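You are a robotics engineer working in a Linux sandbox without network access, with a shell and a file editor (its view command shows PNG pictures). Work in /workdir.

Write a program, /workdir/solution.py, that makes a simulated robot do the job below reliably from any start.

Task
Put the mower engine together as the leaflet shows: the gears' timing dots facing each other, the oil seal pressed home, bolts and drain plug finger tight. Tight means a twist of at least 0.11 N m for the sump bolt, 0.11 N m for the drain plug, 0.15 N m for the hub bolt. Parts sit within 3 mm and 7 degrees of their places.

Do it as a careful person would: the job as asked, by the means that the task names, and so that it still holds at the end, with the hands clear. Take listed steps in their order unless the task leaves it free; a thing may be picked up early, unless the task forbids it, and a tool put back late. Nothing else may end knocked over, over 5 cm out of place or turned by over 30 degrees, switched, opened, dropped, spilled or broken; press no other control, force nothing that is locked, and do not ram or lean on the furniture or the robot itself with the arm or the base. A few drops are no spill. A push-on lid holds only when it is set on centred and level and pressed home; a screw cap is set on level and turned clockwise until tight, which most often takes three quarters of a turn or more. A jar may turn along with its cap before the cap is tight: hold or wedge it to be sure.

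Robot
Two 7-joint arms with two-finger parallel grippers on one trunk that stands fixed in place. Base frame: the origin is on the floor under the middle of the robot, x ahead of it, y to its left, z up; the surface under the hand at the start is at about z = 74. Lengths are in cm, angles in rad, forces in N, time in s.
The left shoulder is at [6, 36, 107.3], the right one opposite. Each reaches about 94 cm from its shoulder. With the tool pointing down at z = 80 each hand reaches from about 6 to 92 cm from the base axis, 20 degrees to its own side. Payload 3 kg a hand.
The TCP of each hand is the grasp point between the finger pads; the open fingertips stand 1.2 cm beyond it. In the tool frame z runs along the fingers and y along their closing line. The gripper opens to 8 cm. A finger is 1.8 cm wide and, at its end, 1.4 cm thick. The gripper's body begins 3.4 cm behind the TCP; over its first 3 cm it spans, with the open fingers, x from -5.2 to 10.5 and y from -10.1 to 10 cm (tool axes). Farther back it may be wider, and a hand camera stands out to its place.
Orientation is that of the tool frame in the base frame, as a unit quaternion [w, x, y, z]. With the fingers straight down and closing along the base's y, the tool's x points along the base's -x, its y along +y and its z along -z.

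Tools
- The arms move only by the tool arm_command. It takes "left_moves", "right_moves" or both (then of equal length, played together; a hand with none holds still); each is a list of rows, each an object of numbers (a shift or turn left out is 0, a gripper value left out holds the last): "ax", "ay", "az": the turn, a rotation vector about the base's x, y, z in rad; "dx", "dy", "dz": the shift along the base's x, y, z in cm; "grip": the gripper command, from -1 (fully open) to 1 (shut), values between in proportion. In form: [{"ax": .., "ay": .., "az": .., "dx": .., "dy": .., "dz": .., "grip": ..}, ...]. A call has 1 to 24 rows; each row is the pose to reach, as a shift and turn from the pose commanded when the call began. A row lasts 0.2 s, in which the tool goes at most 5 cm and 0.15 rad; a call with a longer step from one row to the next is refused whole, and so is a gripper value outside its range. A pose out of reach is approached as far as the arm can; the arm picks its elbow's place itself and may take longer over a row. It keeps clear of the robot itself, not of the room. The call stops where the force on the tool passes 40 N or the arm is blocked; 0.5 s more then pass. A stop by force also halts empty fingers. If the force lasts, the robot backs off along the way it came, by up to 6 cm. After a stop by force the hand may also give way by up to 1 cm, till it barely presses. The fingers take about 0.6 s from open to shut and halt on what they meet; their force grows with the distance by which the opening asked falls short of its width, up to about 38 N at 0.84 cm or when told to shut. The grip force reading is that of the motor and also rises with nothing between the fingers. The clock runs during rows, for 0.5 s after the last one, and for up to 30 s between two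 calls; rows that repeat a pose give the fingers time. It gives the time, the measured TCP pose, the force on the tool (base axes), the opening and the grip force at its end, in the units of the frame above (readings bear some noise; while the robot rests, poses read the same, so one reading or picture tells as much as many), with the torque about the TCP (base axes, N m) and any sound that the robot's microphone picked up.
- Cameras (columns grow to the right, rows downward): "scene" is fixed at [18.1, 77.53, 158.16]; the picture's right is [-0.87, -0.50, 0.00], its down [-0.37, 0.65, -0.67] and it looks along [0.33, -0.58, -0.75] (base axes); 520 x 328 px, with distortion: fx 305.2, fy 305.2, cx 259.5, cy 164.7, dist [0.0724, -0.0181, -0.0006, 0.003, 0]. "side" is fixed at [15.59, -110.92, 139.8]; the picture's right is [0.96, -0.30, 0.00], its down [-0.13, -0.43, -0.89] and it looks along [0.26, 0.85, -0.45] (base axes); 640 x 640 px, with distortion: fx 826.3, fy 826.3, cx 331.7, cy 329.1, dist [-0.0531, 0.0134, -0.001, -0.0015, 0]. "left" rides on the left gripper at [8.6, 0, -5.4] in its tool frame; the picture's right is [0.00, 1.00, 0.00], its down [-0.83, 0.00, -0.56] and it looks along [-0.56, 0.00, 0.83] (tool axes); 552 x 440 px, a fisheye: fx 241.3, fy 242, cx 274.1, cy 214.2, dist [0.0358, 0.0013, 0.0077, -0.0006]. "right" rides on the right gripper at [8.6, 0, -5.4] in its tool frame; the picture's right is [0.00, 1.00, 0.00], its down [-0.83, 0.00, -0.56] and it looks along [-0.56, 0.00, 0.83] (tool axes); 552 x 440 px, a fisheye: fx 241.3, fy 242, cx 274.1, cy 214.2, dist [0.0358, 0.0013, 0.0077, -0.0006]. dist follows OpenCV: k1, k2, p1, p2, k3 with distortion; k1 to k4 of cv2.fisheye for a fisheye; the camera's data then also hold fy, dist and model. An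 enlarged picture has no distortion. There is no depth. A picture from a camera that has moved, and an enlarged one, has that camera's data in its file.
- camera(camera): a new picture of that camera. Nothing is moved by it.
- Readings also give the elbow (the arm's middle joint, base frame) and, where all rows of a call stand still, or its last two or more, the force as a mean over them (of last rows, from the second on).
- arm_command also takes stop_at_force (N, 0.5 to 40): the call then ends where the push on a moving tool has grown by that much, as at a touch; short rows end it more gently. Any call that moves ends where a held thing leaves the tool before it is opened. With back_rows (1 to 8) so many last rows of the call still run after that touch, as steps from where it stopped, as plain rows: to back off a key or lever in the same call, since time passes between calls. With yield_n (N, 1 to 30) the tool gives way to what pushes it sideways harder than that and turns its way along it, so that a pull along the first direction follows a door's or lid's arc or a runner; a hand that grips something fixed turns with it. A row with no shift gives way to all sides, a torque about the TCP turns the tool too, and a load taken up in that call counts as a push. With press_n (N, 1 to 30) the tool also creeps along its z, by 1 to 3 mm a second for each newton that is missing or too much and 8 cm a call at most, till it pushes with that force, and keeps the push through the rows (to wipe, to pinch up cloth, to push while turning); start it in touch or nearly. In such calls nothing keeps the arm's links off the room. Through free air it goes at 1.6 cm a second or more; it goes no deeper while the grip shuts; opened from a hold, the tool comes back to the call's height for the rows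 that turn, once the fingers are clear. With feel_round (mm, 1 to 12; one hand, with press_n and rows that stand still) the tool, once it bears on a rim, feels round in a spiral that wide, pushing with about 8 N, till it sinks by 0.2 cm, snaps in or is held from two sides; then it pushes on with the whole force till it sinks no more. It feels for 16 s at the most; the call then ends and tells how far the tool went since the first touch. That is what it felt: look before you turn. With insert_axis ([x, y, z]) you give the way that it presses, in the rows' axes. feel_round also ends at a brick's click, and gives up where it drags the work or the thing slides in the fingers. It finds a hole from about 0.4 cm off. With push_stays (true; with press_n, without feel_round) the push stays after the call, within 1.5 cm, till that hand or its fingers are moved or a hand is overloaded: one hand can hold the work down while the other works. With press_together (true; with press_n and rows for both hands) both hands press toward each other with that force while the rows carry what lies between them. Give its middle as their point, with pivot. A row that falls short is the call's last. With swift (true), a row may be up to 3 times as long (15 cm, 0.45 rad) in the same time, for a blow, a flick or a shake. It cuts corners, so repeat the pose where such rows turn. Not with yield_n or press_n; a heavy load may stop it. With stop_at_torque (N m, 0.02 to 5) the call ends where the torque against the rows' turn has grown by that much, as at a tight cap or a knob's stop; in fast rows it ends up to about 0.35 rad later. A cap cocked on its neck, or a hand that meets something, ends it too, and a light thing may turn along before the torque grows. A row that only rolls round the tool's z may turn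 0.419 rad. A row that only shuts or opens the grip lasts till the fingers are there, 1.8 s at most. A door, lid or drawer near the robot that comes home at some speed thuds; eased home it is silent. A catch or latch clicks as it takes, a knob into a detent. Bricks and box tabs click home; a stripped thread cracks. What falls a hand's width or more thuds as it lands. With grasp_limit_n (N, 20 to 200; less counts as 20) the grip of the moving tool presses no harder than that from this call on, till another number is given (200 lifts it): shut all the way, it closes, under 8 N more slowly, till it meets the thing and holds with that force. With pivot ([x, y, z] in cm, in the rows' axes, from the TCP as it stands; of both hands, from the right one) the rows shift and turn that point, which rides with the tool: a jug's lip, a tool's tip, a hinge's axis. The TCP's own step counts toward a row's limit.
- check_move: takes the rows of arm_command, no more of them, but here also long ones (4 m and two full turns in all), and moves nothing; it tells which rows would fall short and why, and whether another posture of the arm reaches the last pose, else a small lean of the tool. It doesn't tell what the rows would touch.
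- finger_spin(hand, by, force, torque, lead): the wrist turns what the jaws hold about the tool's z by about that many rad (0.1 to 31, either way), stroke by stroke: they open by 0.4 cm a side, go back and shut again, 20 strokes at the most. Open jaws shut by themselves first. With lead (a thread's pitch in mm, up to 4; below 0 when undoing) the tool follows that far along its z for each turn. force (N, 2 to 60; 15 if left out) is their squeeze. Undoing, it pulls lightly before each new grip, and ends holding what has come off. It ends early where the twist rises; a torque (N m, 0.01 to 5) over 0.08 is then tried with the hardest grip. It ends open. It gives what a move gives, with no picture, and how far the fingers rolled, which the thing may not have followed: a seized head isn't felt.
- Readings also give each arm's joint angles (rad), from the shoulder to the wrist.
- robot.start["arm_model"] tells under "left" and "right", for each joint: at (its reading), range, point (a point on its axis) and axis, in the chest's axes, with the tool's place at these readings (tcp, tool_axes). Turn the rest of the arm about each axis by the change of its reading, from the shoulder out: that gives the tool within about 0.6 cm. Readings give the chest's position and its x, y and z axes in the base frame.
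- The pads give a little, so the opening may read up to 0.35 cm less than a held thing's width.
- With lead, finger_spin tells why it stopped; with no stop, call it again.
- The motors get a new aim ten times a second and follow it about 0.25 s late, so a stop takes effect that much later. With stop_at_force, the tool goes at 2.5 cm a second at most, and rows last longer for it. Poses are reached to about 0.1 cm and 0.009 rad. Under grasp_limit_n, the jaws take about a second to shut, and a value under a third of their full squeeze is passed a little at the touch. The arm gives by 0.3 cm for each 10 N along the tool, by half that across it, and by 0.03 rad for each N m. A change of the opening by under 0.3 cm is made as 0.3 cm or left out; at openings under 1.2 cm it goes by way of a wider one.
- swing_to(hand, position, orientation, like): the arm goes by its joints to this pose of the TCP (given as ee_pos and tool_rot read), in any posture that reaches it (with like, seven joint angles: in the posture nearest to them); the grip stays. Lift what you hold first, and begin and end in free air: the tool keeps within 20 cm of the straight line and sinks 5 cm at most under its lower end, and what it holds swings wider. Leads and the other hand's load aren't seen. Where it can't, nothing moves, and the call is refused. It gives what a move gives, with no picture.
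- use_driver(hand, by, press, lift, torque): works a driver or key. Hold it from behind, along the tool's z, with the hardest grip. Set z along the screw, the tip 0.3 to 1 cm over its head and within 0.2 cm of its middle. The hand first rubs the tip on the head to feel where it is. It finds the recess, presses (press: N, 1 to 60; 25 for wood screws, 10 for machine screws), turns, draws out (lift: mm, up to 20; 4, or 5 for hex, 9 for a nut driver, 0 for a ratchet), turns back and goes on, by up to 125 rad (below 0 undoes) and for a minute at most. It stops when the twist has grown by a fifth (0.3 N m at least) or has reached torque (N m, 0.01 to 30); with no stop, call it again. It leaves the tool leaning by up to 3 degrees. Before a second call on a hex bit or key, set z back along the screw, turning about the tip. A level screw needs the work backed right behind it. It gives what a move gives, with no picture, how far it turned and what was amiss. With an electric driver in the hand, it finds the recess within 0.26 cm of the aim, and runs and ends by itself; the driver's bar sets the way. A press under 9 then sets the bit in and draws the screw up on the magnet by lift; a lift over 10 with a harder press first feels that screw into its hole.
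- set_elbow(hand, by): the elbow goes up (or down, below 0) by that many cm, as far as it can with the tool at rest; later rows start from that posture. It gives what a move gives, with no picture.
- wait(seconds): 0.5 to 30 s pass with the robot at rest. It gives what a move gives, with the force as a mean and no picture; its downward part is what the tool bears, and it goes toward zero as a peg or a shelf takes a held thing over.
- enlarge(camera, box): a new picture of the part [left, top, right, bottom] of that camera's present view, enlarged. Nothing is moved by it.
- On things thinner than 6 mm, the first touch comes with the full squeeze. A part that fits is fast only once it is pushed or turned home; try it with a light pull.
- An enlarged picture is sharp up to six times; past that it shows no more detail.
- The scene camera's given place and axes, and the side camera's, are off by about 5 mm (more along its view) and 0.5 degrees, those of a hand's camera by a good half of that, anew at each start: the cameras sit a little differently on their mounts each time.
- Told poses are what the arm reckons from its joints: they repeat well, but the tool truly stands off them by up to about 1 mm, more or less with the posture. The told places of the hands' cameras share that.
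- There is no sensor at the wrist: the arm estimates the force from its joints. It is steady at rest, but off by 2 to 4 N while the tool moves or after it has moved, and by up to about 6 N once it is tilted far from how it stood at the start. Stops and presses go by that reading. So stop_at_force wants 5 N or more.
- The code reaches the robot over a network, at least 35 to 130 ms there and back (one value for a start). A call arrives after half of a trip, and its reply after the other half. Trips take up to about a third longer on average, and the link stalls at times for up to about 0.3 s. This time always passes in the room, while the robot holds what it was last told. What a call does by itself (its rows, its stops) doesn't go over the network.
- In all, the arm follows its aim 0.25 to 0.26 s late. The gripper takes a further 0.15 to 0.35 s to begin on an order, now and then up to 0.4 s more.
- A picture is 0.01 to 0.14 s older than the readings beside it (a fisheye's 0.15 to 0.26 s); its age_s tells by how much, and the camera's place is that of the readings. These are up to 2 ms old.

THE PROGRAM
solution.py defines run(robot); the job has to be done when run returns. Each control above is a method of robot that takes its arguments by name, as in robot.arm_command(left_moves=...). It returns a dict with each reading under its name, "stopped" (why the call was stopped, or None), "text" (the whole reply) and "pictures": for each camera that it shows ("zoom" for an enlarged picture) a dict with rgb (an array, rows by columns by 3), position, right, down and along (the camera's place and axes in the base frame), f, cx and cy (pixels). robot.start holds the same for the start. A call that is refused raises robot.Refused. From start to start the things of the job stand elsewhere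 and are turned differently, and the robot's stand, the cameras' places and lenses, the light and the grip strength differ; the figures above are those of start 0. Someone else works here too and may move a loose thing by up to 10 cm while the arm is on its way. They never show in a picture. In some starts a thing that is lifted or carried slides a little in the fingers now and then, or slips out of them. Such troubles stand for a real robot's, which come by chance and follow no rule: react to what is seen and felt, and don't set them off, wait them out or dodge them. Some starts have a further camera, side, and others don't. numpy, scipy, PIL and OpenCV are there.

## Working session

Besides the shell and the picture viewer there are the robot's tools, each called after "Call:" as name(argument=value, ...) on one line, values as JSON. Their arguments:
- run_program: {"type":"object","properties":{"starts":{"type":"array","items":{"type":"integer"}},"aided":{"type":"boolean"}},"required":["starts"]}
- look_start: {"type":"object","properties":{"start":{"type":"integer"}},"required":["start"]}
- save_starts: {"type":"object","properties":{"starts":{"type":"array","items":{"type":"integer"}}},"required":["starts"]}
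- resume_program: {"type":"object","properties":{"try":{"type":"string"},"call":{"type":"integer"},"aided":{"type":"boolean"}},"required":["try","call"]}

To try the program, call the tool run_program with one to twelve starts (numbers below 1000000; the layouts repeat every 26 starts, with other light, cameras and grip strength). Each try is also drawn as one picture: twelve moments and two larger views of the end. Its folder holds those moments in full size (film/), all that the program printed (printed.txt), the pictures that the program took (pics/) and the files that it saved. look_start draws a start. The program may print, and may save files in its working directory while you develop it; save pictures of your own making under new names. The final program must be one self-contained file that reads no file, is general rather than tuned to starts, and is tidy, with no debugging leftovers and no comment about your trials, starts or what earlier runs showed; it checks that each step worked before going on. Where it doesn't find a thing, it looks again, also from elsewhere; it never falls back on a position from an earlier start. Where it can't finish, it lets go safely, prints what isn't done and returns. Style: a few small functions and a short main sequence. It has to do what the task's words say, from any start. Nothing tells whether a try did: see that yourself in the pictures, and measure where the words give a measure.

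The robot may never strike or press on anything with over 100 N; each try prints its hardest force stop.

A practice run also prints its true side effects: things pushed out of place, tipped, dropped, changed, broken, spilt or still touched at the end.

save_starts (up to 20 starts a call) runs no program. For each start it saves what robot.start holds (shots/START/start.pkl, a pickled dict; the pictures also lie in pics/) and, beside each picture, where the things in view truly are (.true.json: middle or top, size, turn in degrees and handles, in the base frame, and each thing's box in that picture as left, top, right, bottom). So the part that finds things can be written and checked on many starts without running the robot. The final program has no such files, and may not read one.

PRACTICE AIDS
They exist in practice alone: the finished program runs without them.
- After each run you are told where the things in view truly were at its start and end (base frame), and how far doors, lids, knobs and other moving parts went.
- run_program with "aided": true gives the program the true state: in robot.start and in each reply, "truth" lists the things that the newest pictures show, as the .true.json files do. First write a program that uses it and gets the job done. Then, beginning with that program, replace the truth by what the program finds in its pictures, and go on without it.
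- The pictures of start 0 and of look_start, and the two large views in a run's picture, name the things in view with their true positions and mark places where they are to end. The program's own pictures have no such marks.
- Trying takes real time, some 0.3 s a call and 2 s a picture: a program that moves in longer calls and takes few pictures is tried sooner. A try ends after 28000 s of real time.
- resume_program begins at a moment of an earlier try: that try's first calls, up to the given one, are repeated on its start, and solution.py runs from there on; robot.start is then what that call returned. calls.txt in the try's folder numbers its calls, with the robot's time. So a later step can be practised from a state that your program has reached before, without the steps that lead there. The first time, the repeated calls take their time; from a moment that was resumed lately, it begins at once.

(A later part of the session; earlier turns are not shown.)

```bash
cd /workdir && cat src/e_planning.py | tail -n +331; sed -n 240,262p runs/050_start59/log.txt | cut -c1-220
```

```text
        """Random costs that grow with the setbacks, so that a failed way isn't just tried again."""
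        return min(self.setbacks, 4) * self.chance.random(size)

    def blocks(self, but=None):
        top = box(-200, 200, -200, 200, 0, self.level)
        return [top, *(block for thing in self.things if thing is not but for block in thing.blocks())]

    def screens(self, but=None):
        return [(thing.model, thing.frame) for thing in self.things if thing is not but]

    def floor(self, feet):
        """The height of the fixed thing that a loose one stands on, given its foot."""
        fixed = [block for thing in self.things if thing.seated or thing.kind in FIXTURES for block in thing.blocks()]
        return np.max([np.where((block.gap(feet) < .3) & (block.high < feet[..., 2] + .75), block.high, self.level)
                       for block in fixed], 0)

    def perch(self, hand, tools):
        """The poses at cruising height above these; far ones are drawn in a little."""
        tools, out = raised(tools, self.level + CRUISE - tools[..., 2, 3]), tools[..., :2, 3] - hand.arm.shoulder[:2]
        tools[..., :2, 3] -= unit(out) * np.clip(norm(out, axis=-1, keepdims=True) - 74, 0, 5)
        return tools

    def reach(self, hand, tools, costs, blocks):
        """Adds the arm's strain to the costs of tool poses; gives the postures at cruising height too."""
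        costs, joints, open_ones = costs.copy(), np.zeros((len(tools), 7)), np.flatnonzero(np.isfinite(costs))
        if len(open_ones):
            tools = tools[open_ones]
            low, strain = hand.arm.postures(tools)
            halfway, between = hand.arm.solve(raised(tools, self.level + 14 - tools[:, 2, 3]), low, 12)
            joints[open_ones], above = hand.arm.solve(self.perch(hand, tools), halfway, 20)
            crowd = crowding([hand.arm.other_shoulder, *blocks], hand.arm.balls(low), FOREARM[:, 2])
            costs[open_ones] += strain + (between + above) / 2 + crowd
        return costs, joints

    def releases(self, tools, fit, width, blocks):
        """The lowest tool poses above these that leave room for the fingers, shut and open; and their costs."""
        skin = np.r_[hand_skin(round(width - .1, 2)), hand_skin(fit.width + fit.play)]
        lifts = np.maximum(fit.least_drop, lift_needed(blocks, spread(tools, skin), skin[:, 3] + .1))
        tools = raised(tools, lifts)
        cost = hand_crowding(blocks, tools, fit.width + fit.play, np.where(lifts > fit.drop, np.inf, .3 * lifts))
        return tools, cost + 3 * np.maximum(0, -tools[:, 2, 0] - .3)

    def fetches(self, thing, families):
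        """For each hand and each family of grasps: what they cost, and the postures above them."""
        blocks = self.blocks(thing)
        screens = [block for block in blocks if 0 < block.distance(thing.middle) < 9 and block.high > thing.middle[2] + 2]
        for grasps in families:
            tools = thing.frame @ grasps.tools
            crowd = hand_crowding(blocks, tools, grasps.opening, grasps.cost)
            crowd = hand_crowding(blocks, tools, 0, crowd) if thing.kind in SOFT else crowd
            eyes = spread(raised(tools, 3.5), np.array([CAMERA_PLACE]))[:, 0]
            crowd += 2 * np.any([block.hides(eyes, thing.middle) for block in screens], 0)
            some = np.argsort(crowd)[:min(200, np.isfinite(crowd).sum())]
            crowd[np.setdiff1d(range(len(crowd)), some[~snagged(thing, tools[some], grasps.opening)][:80])] = np.inf
            for hand in self.hands:
                yield hand, grasps, *self.reach(hand, tools, crowd + self.whim() + self.whim(len(tools)), blocks)

    def plan(self, thing, seat, only=None):
        """The best way for a hand to bring a thing to a seat, or None; if only one hand may, it holds it in line."""
        fit, blocks, best = FITS[thing.kind], self.blocks(thing), Plan(np.inf, *[None] * 7)
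        families = lying_grasps(thing, self.floor(thing.foot)) if thing.lying else top_grasps(thing.kind)
        for hand, grasps, fetch, joints in self.fetches(thing, families[:1] if only else families):
            if fetch.min() < best.cost and only in (None, hand):
                count = len(fetch) if fit.spins == 1 else 2 if thing.lying else 1
                some = np.repeat([k for k in fetch.argsort()[:count] if fetch[k] < best.cost], fit.spins)
                tools = seat @ np.tile(spins(fit.spins), (len(some) // fit.spins, 1, 1)) @ grasps.tools[some]
                tools, cost = self.releases(tools, fit, grasps.width, blocks)
                cost, end_joints = self.reach(hand, tools, cost + fetch[some], blocks)
                k = cost.argmin()
                if cost[k] < best.cost:
                    grasp = grasps.tools[some[k]]
                    best = Plan(cost[k], hand, grasp, *grasps[2:4], joints[some[k]], tools[k] @ inv(grasp), end_joints[k])
        return best if best.hand else None

    def plan_upright(self, tips, opening, sweeps=(10,)):
        """The best hand, pose and posture with the fingertips at a point, and the first sweep that it can turn by."""
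        tools, blocks = pose(tips + 1.2 * Z) @ spins(72) @ DOWN, self.blocks()
        crowd = hand_crowding(blocks, tools, opening)
        reaches = [(hand, *self.reach(hand, tools, crowd, blocks)) for hand in self.hands]
        for sweep in sweeps:
            windows, options = (np.arange(72)[:, None] - np.arange(sweep // 5 + 1)) % 72, []
            for hand, costs, joints in reaches:
                jumps = abs(np.diff(joints[windows], axis=1)).max((1, 2)) > .6
                costs = np.where(jumps, np.inf, costs[windows].max(1) + costs[windows].mean(1))
                k = costs.argmin()
                options.append((costs[k] + .3 * (abs(hand.tool[1, 3]) > 55), hand, tools[k], joints[k]))
            cost, *way = min(options, key=lambda option: option[0])
            if cost < np.inf:
                return *way, rad(sweep)
        raise Trouble('no hand has room there')

    def room(self, thing, spots):
        """How far the spots are from all other things; low ones count as farther off."""
        return np.min([block.beside(spots) + 4 * (block.high < self.level + 4) for block in self.blocks(thing)[1:]], 0)

    def clearings(self, thing):
        """Spots of bare bench top, the roomiest and handiest first."""
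        spots, chosen = self.bare, []
        worth = 2 * np.minimum(self.room(thing, spots), thing.model.radius + 11) - .08 * norm(spots - thing.place, axis=1)
        worth -= .15 * abs(spots[:, 0] - 52) + .1 * abs(spots[:, 1]) + .8 * np.maximum(0, spots[:, 0].min() + 6 - spots[:, 0])
        for spot in spots[np.argsort(-worth)]:
            if len(chosen) < 5 and all(norm(spot - other) > 9 for other in chosen):
                chosen.append(spot)
        return chosen

    def draw(self, thing, deal, rounds):
        """Plans for the best few of the grasps that deal gives at random; hard places get more rounds."""
        plans = []
        for patience in range(rounds):
            plans += [Plan(costs[k], hand, grasps.tools[k], *grasps[2:4], joints[k], grasps.ends[k])
                      for hand, grasps, costs, joints in self.fetches(thing, deal())
                      for k in [costs.argmin()] if costs[k] < np.inf]
            if any(plan.cost < 3.5 + patience / 4 + self.setbacks for plan in plans):
                break
        return sorted(plans, key=lambda plan: plan.cost)[:3]

    def holds(self, thing, tilt=None):
        """Ways to take hold of a thing and to put it down again: as it is, or at a tilt."""
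        def deal():
            families = top_grasps(thing.kind) if big else rough_grasps(thing, floor, self.chance, tilt is not None)
            return (put_down(thing, grasps, tilt) for grasps in families)

        big, floor = thing.model.radius > 5, self.floor(thing.foot)
        return self.draw(thing, deal, 1 if big else 20 if tilt is None else 6)

    def within_reach(self, thing):
        """Whether a hand could take a thing to its seat or right it, as far as it is known how it will rest."""
        if thing.upright or thing.lying:
            return self.plan(thing, self.seats(thing.kind)[0])
        return not thing.resting or any(self.holds(thing, tilt) for tilt in righting_tilts(thing)[:3])

    def plan_shift(self, thing, tilt=None):
        """A way to set a thing down on bare bench top, at a tilt or so that it can go on from there."""
        start, blocks = thing.frame, self.blocks(thing)
        for plan, spot in itertools.product(self.holds(thing, tilt), self.clearings(thing)):
            frames = pose(spot) @ spins(12) @ plan.seat
            tools = frames @ plan.grasp
            costs, ends = self.reach(plan.hand, tools, hand_crowding(blocks, tools, plan.opening + .5), blocks)
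            for k in np.argsort(costs + abs(ends - plan.fetch_joints).max(1) / 4)[:min(3, np.isfinite(costs).sum())]:
                thing.frame = frames[k]
                onward, thing.frame = tilt is not None or self.within_reach(thing), start
                if onward:
                    return plan._replace(seat=frames[k], seat_joints=ends[k])
        return None

    def worth(self, thing, spots):
        """How good the spots are for a thing: roomy, within easy reach and near to the bare bench top."""
        far = np.min([norm((spots - hand.arm.shoulder)[:, :2], axis=1) for hand in self.hands], 0)
        off = norm(spots[:, None, :2] - self.bare[::3, :2], axis=-1).min(1)
        return np.minimum(self.room(thing, spots), 10) - np.maximum(0, far - 72) - np.maximum(0, off - 5)

    def plan_nudge(self, thing):
        """A way to move a thing a little towards a better spot with one fingertip, beside it or on it; or None."""
        def pushes(way, draws):
            grasps = rough_pushes(thing, floor, *way, draws)
            moves, skin = grasps.ends - thing.frame, hand_skin(grasps.opening)[::23]
            costs = grasps.cost + course_costs[((draws[:, 3] + 1) * 18).astype(int)]
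            for share in (0, 1):
                costs += crowding(blocks, spread((thing.frame + share * moves) @ grasps.tools, skin), skin[:, 3] + .2, 10) / 3
            return grasps._replace(cost=costs + 8 * np.maximum(0, -(thing.frame @ grasps.tools)[:, 0, 2] - .1))

        def deal():
            for way in [*itertools.product(((0, 0), (7.5, 0), (7.5, 1)), (False, True)), *[((PROD, 0), False)] * prods]:
                grasps = pushes(way, bred(lambda draws: pushes(way, draws).cost, self.chance, 7))
                costs = np.where(grasps.cost < np.percentile(grasps.cost, 40), grasps.cost, np.inf)
                for frames in (grasps.ends, (grasps.ends + thing.frame) / 2):
                    costs = hand_crowding(blocks, frames @ grasps.tools, grasps.opening, costs)
                yield grasps._replace(cost=costs)

        blocks, floor, ways = self.blocks(thing), self.floor(thing.foot), -3 * spins(72)[1::2, :3, 0]
        core, prods = carry(thing.frame, thing.model.skin(.5)), 3 * bool(self.unfastened('sump bolt'))
        core += .25 * unit(thing.middle - core)
        course_costs = 3 - self.worth(thing, thing.middle + ways) + self.worth(thing, thing.middle[None])
        for share in (.33, .66, 1):
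            course_costs += 3 * np.minimum(lift_needed(blocks, core + share * ways[:, None], np.zeros(len(core))), 1)
        return next(iter(self.draw(thing, deal, 3)), None)
   247 t604 arm_c l 10x[0.0, 0.0, -1.98, -0.0, 0.0, 0.0] {'stop_at_force': 10} -> [5.04, 9.8, 12.65] side -120 tilt 68.2 F[3.0, 2.3, -3.2] M[0.01, 0.25, 0.28] o0.6 g35.2 w2
   248 t606 arm_c l 2x[0.0, 0.0, 0.0, 0.0, 0.0, 0.0] g2.5  -> [5.04, 9.8, 12.66] side -120 tilt 68.2 F[3.0, 2.5, -3.1] M[0.0, 0.25, 0.29] o2.39 g0.1 w1
   249 t608 arm_c l 8x[0.04, 0.01, 2.5, 0.0, -0.0, 0.0]  -> [5.04, 9.79, 15.19] side -120 tilt 68.2 F[4.4, 0.8, -3.6] M[-0.1, 0.28, -0.1] o2.39 g0.1 w1
>> gauge 249 t608  sump bolt@[4.5, 9.0, 10.3] 3.30
  fit_0251_082_cover share 0.81 at [0.061 0.131 8.005] yaw 0.1 axis [0. 0. 1.] moved [-0.019  0.051  0.005] turned [0. 0. 0.]
  fit_0251_083_sumpbolt share 0.80 at [4.505 9.151 7.629] yaw -10.7 axis [0. 0. 1.] moved [ 0.043 -0.035  0.024] turned [0.    0.    1.166]
GAUGE sump bolt 0.02 z 7.74 share 0.80
CHECKPOINT 251 {'after': ['sump bolt']}
>> install 251 t608 sump bolt
>> approach 251 t608 sump bolt@[8.9, 5.5, 0.7]/83 left cost 13.9 wNone oshut on the head of a sump bolt to [10.3, 6.2, 0.4]/83
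   252 t640 arm_c l 9x[0.0, 0.0, 18.88, 0.0, 0.0, 0.0]  -> [5.03, 9.8, 34.12] side -120 tilt 68.2 F[3.7, 3.6, -4.0] M[-0.24, 0.41, -0.12] o2.39 g0.2 w11
   253 t647 swing l   -> [5.56, 9.92, 34.12] side -25 tilt 29.8 F[2.3, 0.0, -2.8] M[0.02, 0.21, 0.01] o2.39 g0.1 dq 0.04 q [0.119, 0.754, 0.361, 1.031, 0.281, 1.395, -3.246] w3
   254 t649 arm_c l 2x[0.0, 0.0, 0.0, 0.0, 0.0, 0.0] g8.0  -> [5.56, 9.92, 34.1] side -25 tilt 29.8 F[2.3, -0.1, -2.9] M[0.03, 0.21, 0.01] o7.99 g0.0 w1
   256 t651 arm_c l 7x[4.47, -2.18, -16.54, 0.0, 0.0, 0.0]  -> [9.99, 7.74, 17.48] side -25 tilt 29.8 F[2.4, 1.2, -2.7] M[-0.01, 0.29, 0.02] o7.99 g0.2 w1
  fit_0257_084_sumpbolt share 0.68 at [6.325 6.046 0.305] yaw -84.5 axis [ 0.97  -0.194  0.144] moved [ 0.042  0.133 -0.052] turned [-1.72  -1.485 -2.153]
  fit_0257_085_sumpbolt share 0.69 at [6.26  6.066 0.359] yaw -87.7 axis [ 0.974 -0.198  0.113] moved [-0.024  0.153  0.   ] turned [-0.734  0.121 -2.274]
  fit_0257_086_sumpbolt share 0.88 at [6.323 6.202 1.124] yaw 82.8 axis [ 0.971 -0.233 -0.061] moved [ 0.013 -0.052  0.352] turned [5.415 3.047 0.298]
  fit_0257_087_sumpbolt share 0.67 at [6.274 6.132 0.36 ] yaw 64.7 axis [ 0.969 -0.219  0.114] moved [-0.052 -0.118  0.001] turned [ 2.966 -0.735  1.514]
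   258 t652 arm_c l 4x[1.04, -0.24, -6.47, 0.03, 0.17, -0.07]  -> [10.15, 7.81, 16.88] side -25 tilt 30.0 F[2.2, -1.0, -1.5] M[0.23, 0.27, 0.21] o7.99 g0.0 w1 left hand out of reach, approached as far as the arm can: row
   259 t653 arm_c l 9x[0.94, -0.29, -6.77, 0.03, 0.15, -0.07] {'stop_at_force': 10.0} -> [10.06, 7.79, 16.63] side -25 tilt 30.0 F[2.2, 0.5, -1.2] M[0.19, 0.16, 0.12] o7.99 g0.1 w0 left hand out of reach, approached as f
Trouble: the hand met something on its way down.
>> withdraw 259 t653
   260 t655 arm_c l 9x[0.0, 0.0, 17.42, 0.0, 0.0, 0.0]  -> [9.88, 7.83, 21.4] side -25 tilt 30.0 F[3.2, -0.1, -1.4] M[0.17, 0.31, 0.16] o7.99 g0.1 w1 left hand out of reach, approached as far as the arm can: row 5 (row 5
```

```bash
cd /workdir && sed -n 262,330p runs/050_start59/log.txt | cut -c1-250 | grep -v '^  fit_' | head -60
```

```text
   260 t655 arm_c l 9x[0.0, 0.0, 17.42, 0.0, 0.0, 0.0]  -> [9.88, 7.83, 21.4] side -25 tilt 30.0 F[3.2, -0.1, -1.4] M[0.17, 0.31, 0.16] o7.99 g0.1 w1 left hand out of reach, approached as far as the arm can: row 5 (row 5: the arm is stretched; short 
>> take_stock 260 t655
   261 t656 arm_c l 7x[0.0, 0.0, 12.65, 0.0, 0.0, 0.0]  -> [9.73, 7.92, 23.41] side -25 tilt 30.0 F[2.6, 1.2, -2.9] M[-0.09, 0.22, -0.01] o7.99 g0.1 w1 left hand out of reach, approached as far as the arm can: row 4 (row 4: the arm is stretched; shor
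   262 t661 swing l   -> [-38.08, 68.99, 38.08] side 180 tilt 0.2 F[2.3, -0.1, 0.2] M[0.22, 0.13, 0.07] o7.99 g0.1 dq 0.02 q [-0.806, -0.651, -0.014, 2.553, -0.009, 1.237, -0.817] w2
   263 t663 swing r   -> [-5.57, -36.85, 34.02] side -150 tilt 0.3 F[0.0, 0.4, 1.3] M[-0.16, 0.19, -0.18] o7.99 g0.1 dq 0.06 q [-0.201, 0.063, 0.061, 1.967, 0.0, 1.115, -0.667] w1
   265 t666 swing r   -> [11.84, -33.62, 34.03] side -60 tilt 14.9 F[-0.1, -1.0, 1.1] M[0.04, -0.13, 0.03] o7.99 g0.0 dq 0.01 q [0.024, 0.543, -0.052, 1.318, -0.215, 1.155, -2.035] w1
   267 t668 swing r   -> [8.7, -7.24, 33.98] side -30 tilt 15.2 F[0.1, 1.2, 0.0] M[-0.39, -0.1, -0.23] o7.99 g0.0 dq 0.01 q [0.374, 0.511, -0.045, 1.379, -0.201, 1.084, -2.201] w1
   269 t672 swing r   -> [-16.92, -4.47, 33.94] side -90 tilt 15.0 F[1.8, -0.4, -0.2] M[0.05, 0.15, 0.02] o7.99 g0.1 dq 0.03 q [0.59, -0.026, -0.017, 2.061, -0.232, 1.262, -0.911] w1
   271 t674 swing r   -> [0.58, 10.63, 34.03] side -60 tilt 14.9 F[1.8, 0.3, -1.7] M[-0.15, 0.4, 0.18] o7.99 g0.1 dq 0.04 q [0.635, 0.691, -0.01, 1.04, -0.253, 1.447, -1.431] w1
   272 t676 arm_c r 5x[3.65, 2.31, -7.0, 0.0, 0.0, 0.0] g8.0  -> [4.16, 12.94, 27.04] side -60 tilt 14.8 F[0.8, 1.2, -0.8] M[-0.2, 0.13, -0.11] o7.99 g0.0 w1
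   274 t678 arm_c r 6x[0.0, 0.0, 6.95, 0.0, 0.0, 0.0]  -> [4.07, 12.85, 30.57] side -60 tilt 14.9 F[0.2, 0.4, 1.8] M[-0.14, 0.11, 0.02] o7.99 g0.0 w1 right hand out of reach, approached as far as the arm can: row 5 (row 5: the arm is stretched; short
   275 t681 swing r   -> [-11.97, 7.17, 34.01] side 30 tilt 15.0 F[1.4, 1.0, 0.4] M[-0.14, 0.17, -0.15] o7.99 g0.0 dq 0.06 q [0.565, 0.075, 0.065, 2.03, -0.04, 0.775, -3.011] w1
   276 t683 arm_c r 5x[0.0, 0.0, -7.0, 0.0, 0.0, 0.0] g8.0  -> [-11.95, 7.12, 26.96] side 30 tilt 15.0 F[0.2, 1.2, 0.7] M[-0.08, -0.08, 0.0] o7.99 g0.1 w1
   278 t685 arm_c r 6x[0.0, 0.0, 7.0, 0.0, 0.0, 0.0]  -> [-11.99, 7.17, 33.97] side 30 tilt 15.0 F[0.5, -0.4, -0.5] M[-0.08, 0.0, -0.16] o7.99 g0.1 w1
   279 t688 swing r   -> [-13.16, 2.91, 33.96] side -60 tilt 15.0 F[2.2, -1.8, 0.5] M[-0.01, 0.36, -0.03] o7.99 g0.0 dq 0.03 q [0.621, 0.119, 0.031, 1.899, -0.288, 1.175, -1.323] w1
   280 t689 arm_c r 5x[0.0, 0.0, -7.0, 0.0, 0.0, 0.0] g8.0  -> [-13.13, 2.94, 26.96] side -60 tilt 15.0 F[0.4, 0.1, 0.4] M[-0.09, 0.07, 0.07] o7.99 g0.1 w1
   282 t692 arm_c r 6x[0.0, 0.0, 7.0, 0.0, 0.0, 0.0]  -> [-13.13, 2.94, 33.99] side -60 tilt 15.0 F[2.2, -0.3, -1.6] M[-0.27, 0.31, -0.12] o7.99 g0.0 w1
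   283 t693 swing r   -> [-0.32, 0.75, 33.98] side -60 tilt 0.1 F[1.6, 0.0, 1.8] M[-0.16, 0.16, -0.03] o7.99 g0.1 dq 0.02 q [0.428, 0.428, 0.024, 1.456, -0.012, 1.26, -1.637] w1
   284 t694 arm_c r 5x[0.0, 0.0, -7.0, 0.0, 0.0, 0.0] g8.0  -> [-0.31, 0.74, 26.96] side -60 tilt 0.3 F[0.3, -1.0, 2.4] M[0.12, -0.01, 0.04] o7.99 g0.2 w1
   286 t697 arm_c r 6x[0.0, 0.0, 7.02, 0.0, 0.0, 0.0]  -> [-0.34, 0.73, 34.01] side -60 tilt 0.3 F[0.8, -0.5, 1.2] M[-0.07, 0.17, -0.11] o7.99 g0.0 w1
   287 t699 swing r   -> [-13.97, 23.57, 33.92] side -90 tilt 15.2 F[1.2, -0.1, -0.7] M[-0.03, 0.16, 0.0] o7.99 g0.0 dq 0.01 q [0.892, 0.752, -0.023, 0.904, -0.154, 1.688, -0.7] w1
   289 t703 swing r   -> [-38.04, -54.89, 37.95] side -180 tilt 0.3 F[0.5, 0.9, 0.8] M[-0.11, 0.04, -0.02] o7.99 g0.0 dq 0.04 q [-0.791, -0.646, -0.03, 2.553, -0.017, 1.23, -0.81] w1
   290 t706 swing l   -> [7.32, 17.45, 34.05] side 30 tilt 15.2 F[0.5, -1.6, 0.6] M[0.21, 0.04, 0.12] o7.99 g0.0 dq 0.01 q [0.433, 0.52, -0.044, 1.361, -0.211, 1.107, -2.14] w1
   292 t708 swing l   -> [11.93, 41.39, 34.11] side 60 tilt 14.9 F[1.3, -1.0, 0.6] M[0.09, 0.06, 0.11] o7.99 g0.1 dq 0.01 q [0.11, 0.555, -0.044, 1.293, -0.229, 1.187, -1.946] w1
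   294 t711 swing l   -> [-11.32, 40.05, 34.05] side 120 tilt 0.1 F[1.5, -0.1, -0.5] M[0.19, 0.31, 0.0] o7.99 g0.1 dq 0.08 q [0.134, -0.126, -0.072, 2.19, -0.01, 1.073, -0.979] w1
   296 t744 swing l   -> [-17.97, -16.37, 34.08] side 30 tilt 15.0 F[1.1, -0.8, 1.0] M[0.17, 0.15, 0.18] o7.99 g0.0 dq 0.04 q [1.002, 0.648, -0.003, 1.119, -0.264, 1.372, -1.571] w12
   297 t745 arm_c l 5x[0.41, -0.55, -7.0, 0.0, 0.0, 0.0] g8.0  -> [-17.51, -16.93, 27.06] side 30 tilt 14.9 F[2.2, 0.5, 0.3] M[-0.01, 0.16, 0.07] o7.99 g0.0 w1
CONFIRM dowel@[-0.2, -6.7, 1.8] True halo 0.00
   299 t765 arm_c l 6x[0.0, 0.0, 6.98, 0.0, 0.0, 0.0]  -> [-17.48, -16.88, 33.98] side 30 tilt 14.9 F[1.1, -0.6, 0.6] M[0.11, 0.09, -0.06] o7.99 g0.0 w7
   300 t767 swing l   -> [5.19, 12.27, 34.06] side 60 tilt 15.0 F[4.0, 0.8, 0.6] M[-0.02, 0.43, 0.14] o7.99 g0.0 dq 0.02 q [0.538, 0.644, -0.063, 1.129, -0.229, 1.361, -1.564] w1
   301 t770 arm_c l 5x[0.03, -0.02, -7.0, 0.0, 0.0, 0.0] g8.0  -> [5.25, 12.43, 27.05] side 60 tilt 15.0 F[1.9, 0.1, 1.4] M[-0.03, 0.15, 0.0] o7.99 g0.0 w1
   303 t772 arm_c l 6x[0.0, 0.0, 7.0, 0.0, 0.0, 0.0]  -> [5.28, 12.42, 34.02] side 60 tilt 15.0 F[1.7, -0.6, -0.3] M[0.11, 0.14, 0.08] o7.99 g0.1 w1
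   304 t775 swing l   -> [-38.1, 69.07, 37.98] side -180 tilt 0.3 F[1.9, 0.5, -0.3] M[0.04, 0.33, 0.22] o7.99 g0.0 dq 0.03 q [-0.791, -0.653, -0.03, 2.557, -0.019, 1.232, -0.805] w1
   305 t779 swing r   -> [10.29, 3.37, 33.97] side -0 tilt 14.9 F[-0.4, -0.9, 0.4] M[0.03, -0.07, -0.06] o7.99 g0.1 dq 0.01 q [0.452, 0.691, -0.017, 1.103, -0.108, 1.112, -2.663] w2
   306 t781 arm_c r 5x[4.57, 2.04, -7.0, 0.0, 0.0, 0.0] g8.0  -> [14.93, 5.36, 27.0] side -0 tilt 14.9 F[0.4, 0.3, 1.4] M[-0.33, -0.01, -0.06] o7.99 g0.1 w1
EXAMINE 307 sump bolt@[8.8, 5.5, 0.7]/83 -> sump bolt@[8.9, 5.3, 0.6]/84 score 0.53 halo 0.06 
STOCK ['leaflet@[25.5, -2.4, 13.0]', 'gasket@[9.7, -29.0, 1.2]', 'camshaft@[2.2, 15.4, 4.0]', 'hub@[13.3, 15.2, 1.4]', 'pulley@[23.2, 34.8, 0.8]', 'crank gear@[1.2, 50.0, 1.1]', 'washer@[-13.5, -21.4, 1.6]', 'governor gear@[-15.1, 11.9, 1.0]', 'seal@
CHECKPOINT 307 {'after': 'stock'}
>> install 307 t781 sump bolt
>> approach 307 t781 sump bolt@[8.9, 5.3, 0.6]/84 left cost 16.6 wNone oshut on the head of a sump bolt to [9.4, 5.8, 0.4]/84
   308 t813 arm_c r 6x[0.0, 0.0, 6.97, 0.0, 0.0, 0.0]  -> [14.78, 5.38, 28.96] side -0 tilt 15.2 F[0.7, -2.1, -0.4] M[0.05, 0.13, -0.12] o7.99 g0.1 w10 right hand out of reach, approached as far as the arm can: row 4 (row 4: the arm is stretched; sho
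   309 t817 swing r   -> [-38.02, -54.85, 38.01] side -180 tilt 0.2 F[1.5, -1.2, 0.5] M[0.24, 0.17, 0.14] o7.99 g0.0 dq 0.04 q [-0.787, -0.648, -0.031, 2.552, -0.021, 1.234, -0.808] w2
   310 t821 swing l   -> [6.16, 10.64, 34.01] side 5 tilt 33.6 F[4.0, 0.3, -1.8] M[-0.06, 0.28, -0.01] o7.99 g0.0 dq 0.05 q [0.195, 0.654, 0.178, 1.19, 0.497, 1.26, -2.805] w1
   311 t822 arm_c l 2x[0.0, 0.0, 0.0, 0.0, 0.0, 0.0] g8.0  -> [6.16, 10.64, 34.06] side 5 tilt 33.5 F[4.2, -1.1, -2.1] M[0.02, 0.36, -0.1] o7.99 g0.1 w0
   312 t824 arm_c l 7x[4.52, -2.14, -17.18, 0.0, 0.0, 0.0]  -> [10.69, 8.56, 16.86] side 5 tilt 33.5 F[2.0, -1.3, -3.1] M[0.08, 0.19, 0.12] o7.99 g0.1 w1
   314 t825 arm_c l 4x[0.43, -0.02, -5.82, 0.03, 0.13, 0.0]  -> [10.91, 8.58, 12.05] side 6 tilt 33.7 F[3.6, 2.4, -3.1] M[-0.24, 0.29, 0.04] o7.99 g0.0 w1 left hand out of reach, approached as far as the arm can: row 2 (row 2: the arm is stretched; s
   315 t827 arm_c l 5x[0.17, -0.04, -2.88, 0.0, 0.02, -0.0] {'stop_at_force': 10.0} -> [10.74, 8.67, 11.07] side 6 tilt 33.7 F[3.6, 1.1, -2.8] M[-0.01, 0.38, 0.07] o7.99 g0.1 w1 left hand out of reach, approached as far as the arm can: row 2 (row 2: 
Trouble: the hand met something on its way down.
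>> withdraw 315 t827
   316 t829 arm_c l 10x[0.0, 0.0, 22.98, 0.0, 0.0, 0.0]  -> [10.58, 8.77, 22.96] side 6 tilt 33.8 F[2.3, 1.7, -2.1] M[-0.11, 0.18, 0.04] o7.99 g0.0 w1 left hand out of reach, approached as far as the arm can: row 7 (row 7: the arm is stretched; short
>> take_stock 316 t829
   317 t830 arm_c l 7x[0.0, 0.0, 11.09, 0.0, 0.0, 0.0]  -> [10.35, 8.73, 25.71] side 6 tilt 33.7 F[4.0, -1.1, -2.7] M[0.09, 0.33, -0.11] o7.99 g0.0 w1 left hand out of reach, approached as far as the arm can: row 4 (row 4: the arm is stretched; short
   318 t835 swing l   -> [-38.0, 69.06, 38.06] side 180 tilt 0.2 F[3.3, -0.5, 0.6] M[0.16, 0.25, 0.04] o7.99 g0.0 dq 0.05 q [-0.773, -0.648, -0.04, 2.55, -0.03, 1.239, -0.798] w2
   319 t837 swing r   -> [-6.93, -37.99, 33.97] side 180 tilt 14.9 F[-0.7, 2.3, 1.0] M[-0.27, -0.14, 0.09] o7.99 g0.0 dq 0.01 q [-0.136, 0.185, -0.017, 1.766, -0.033, 1.45, -0.141] w1
   321 t840 swing r   -> [11.96, -30.23, 34.01] side -90 tilt 14.9 F[1.0, -0.4, 1.1] M[-0.23, 0.23, 0.08] o7.99 g0.0 dq 0.03 q [0.061, 0.67, -0.021, 1.08, -0.25, 1.41, -1.482] w1
   323 t842 swing r   -> [8.79, -7.37, 33.97] side -60 tilt 15.0 F[0.6, -1.1, 0.3] M[-0.15, 0.26, -0.04] o7.99 g0.0 dq 0.03 q [0.377, 0.611, -0.03, 1.19, -0.25, 1.3, -1.682] w1
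   325 t844 swing r   -> [-12.3, -0.72, 33.99] side -90 tilt 14.8 F[1.5, 0.2, -1.1] M[-0.09, 0.17, -0.08] o7.99 g0.0 dq 0.02 q [0.571, 0.147, 0.014, 1.841, -0.225, 1.306, -0.908] w1
   327 t846 swing r   -> [-2.02, 14.12, 33.93] side -30 tilt 14.9 F[-0.3, -0.8, 0.4] M[0.01, 0.08, -0.03] o7.99 g0.0 dq 0.05 q [0.679, 0.564, 0.0, 1.278, -0.26, 1.216, -1.859] w1
   328 t848 arm_c r 5x[0.0, 0.0, -7.0, 0.0, 0.0, 0.0] g8.0  -> [-1.98, 14.07, 26.99] side -30 tilt 14.9 F[0.8, 0.1, 1.1] M[-0.19, 0.11, 0.04] o7.99 g0.1 w1
   330 t850 arm_c r 6x[0.0, 0.0, 6.98, 0.0, 0.0, 0.0]  -> [-2.04, 14.14, 34.02] side -30 tilt 14.9 F[0.6, -0.3, -0.1] M[-0.1, 0.31, -0.23] o7.99 g0.0 w1
```

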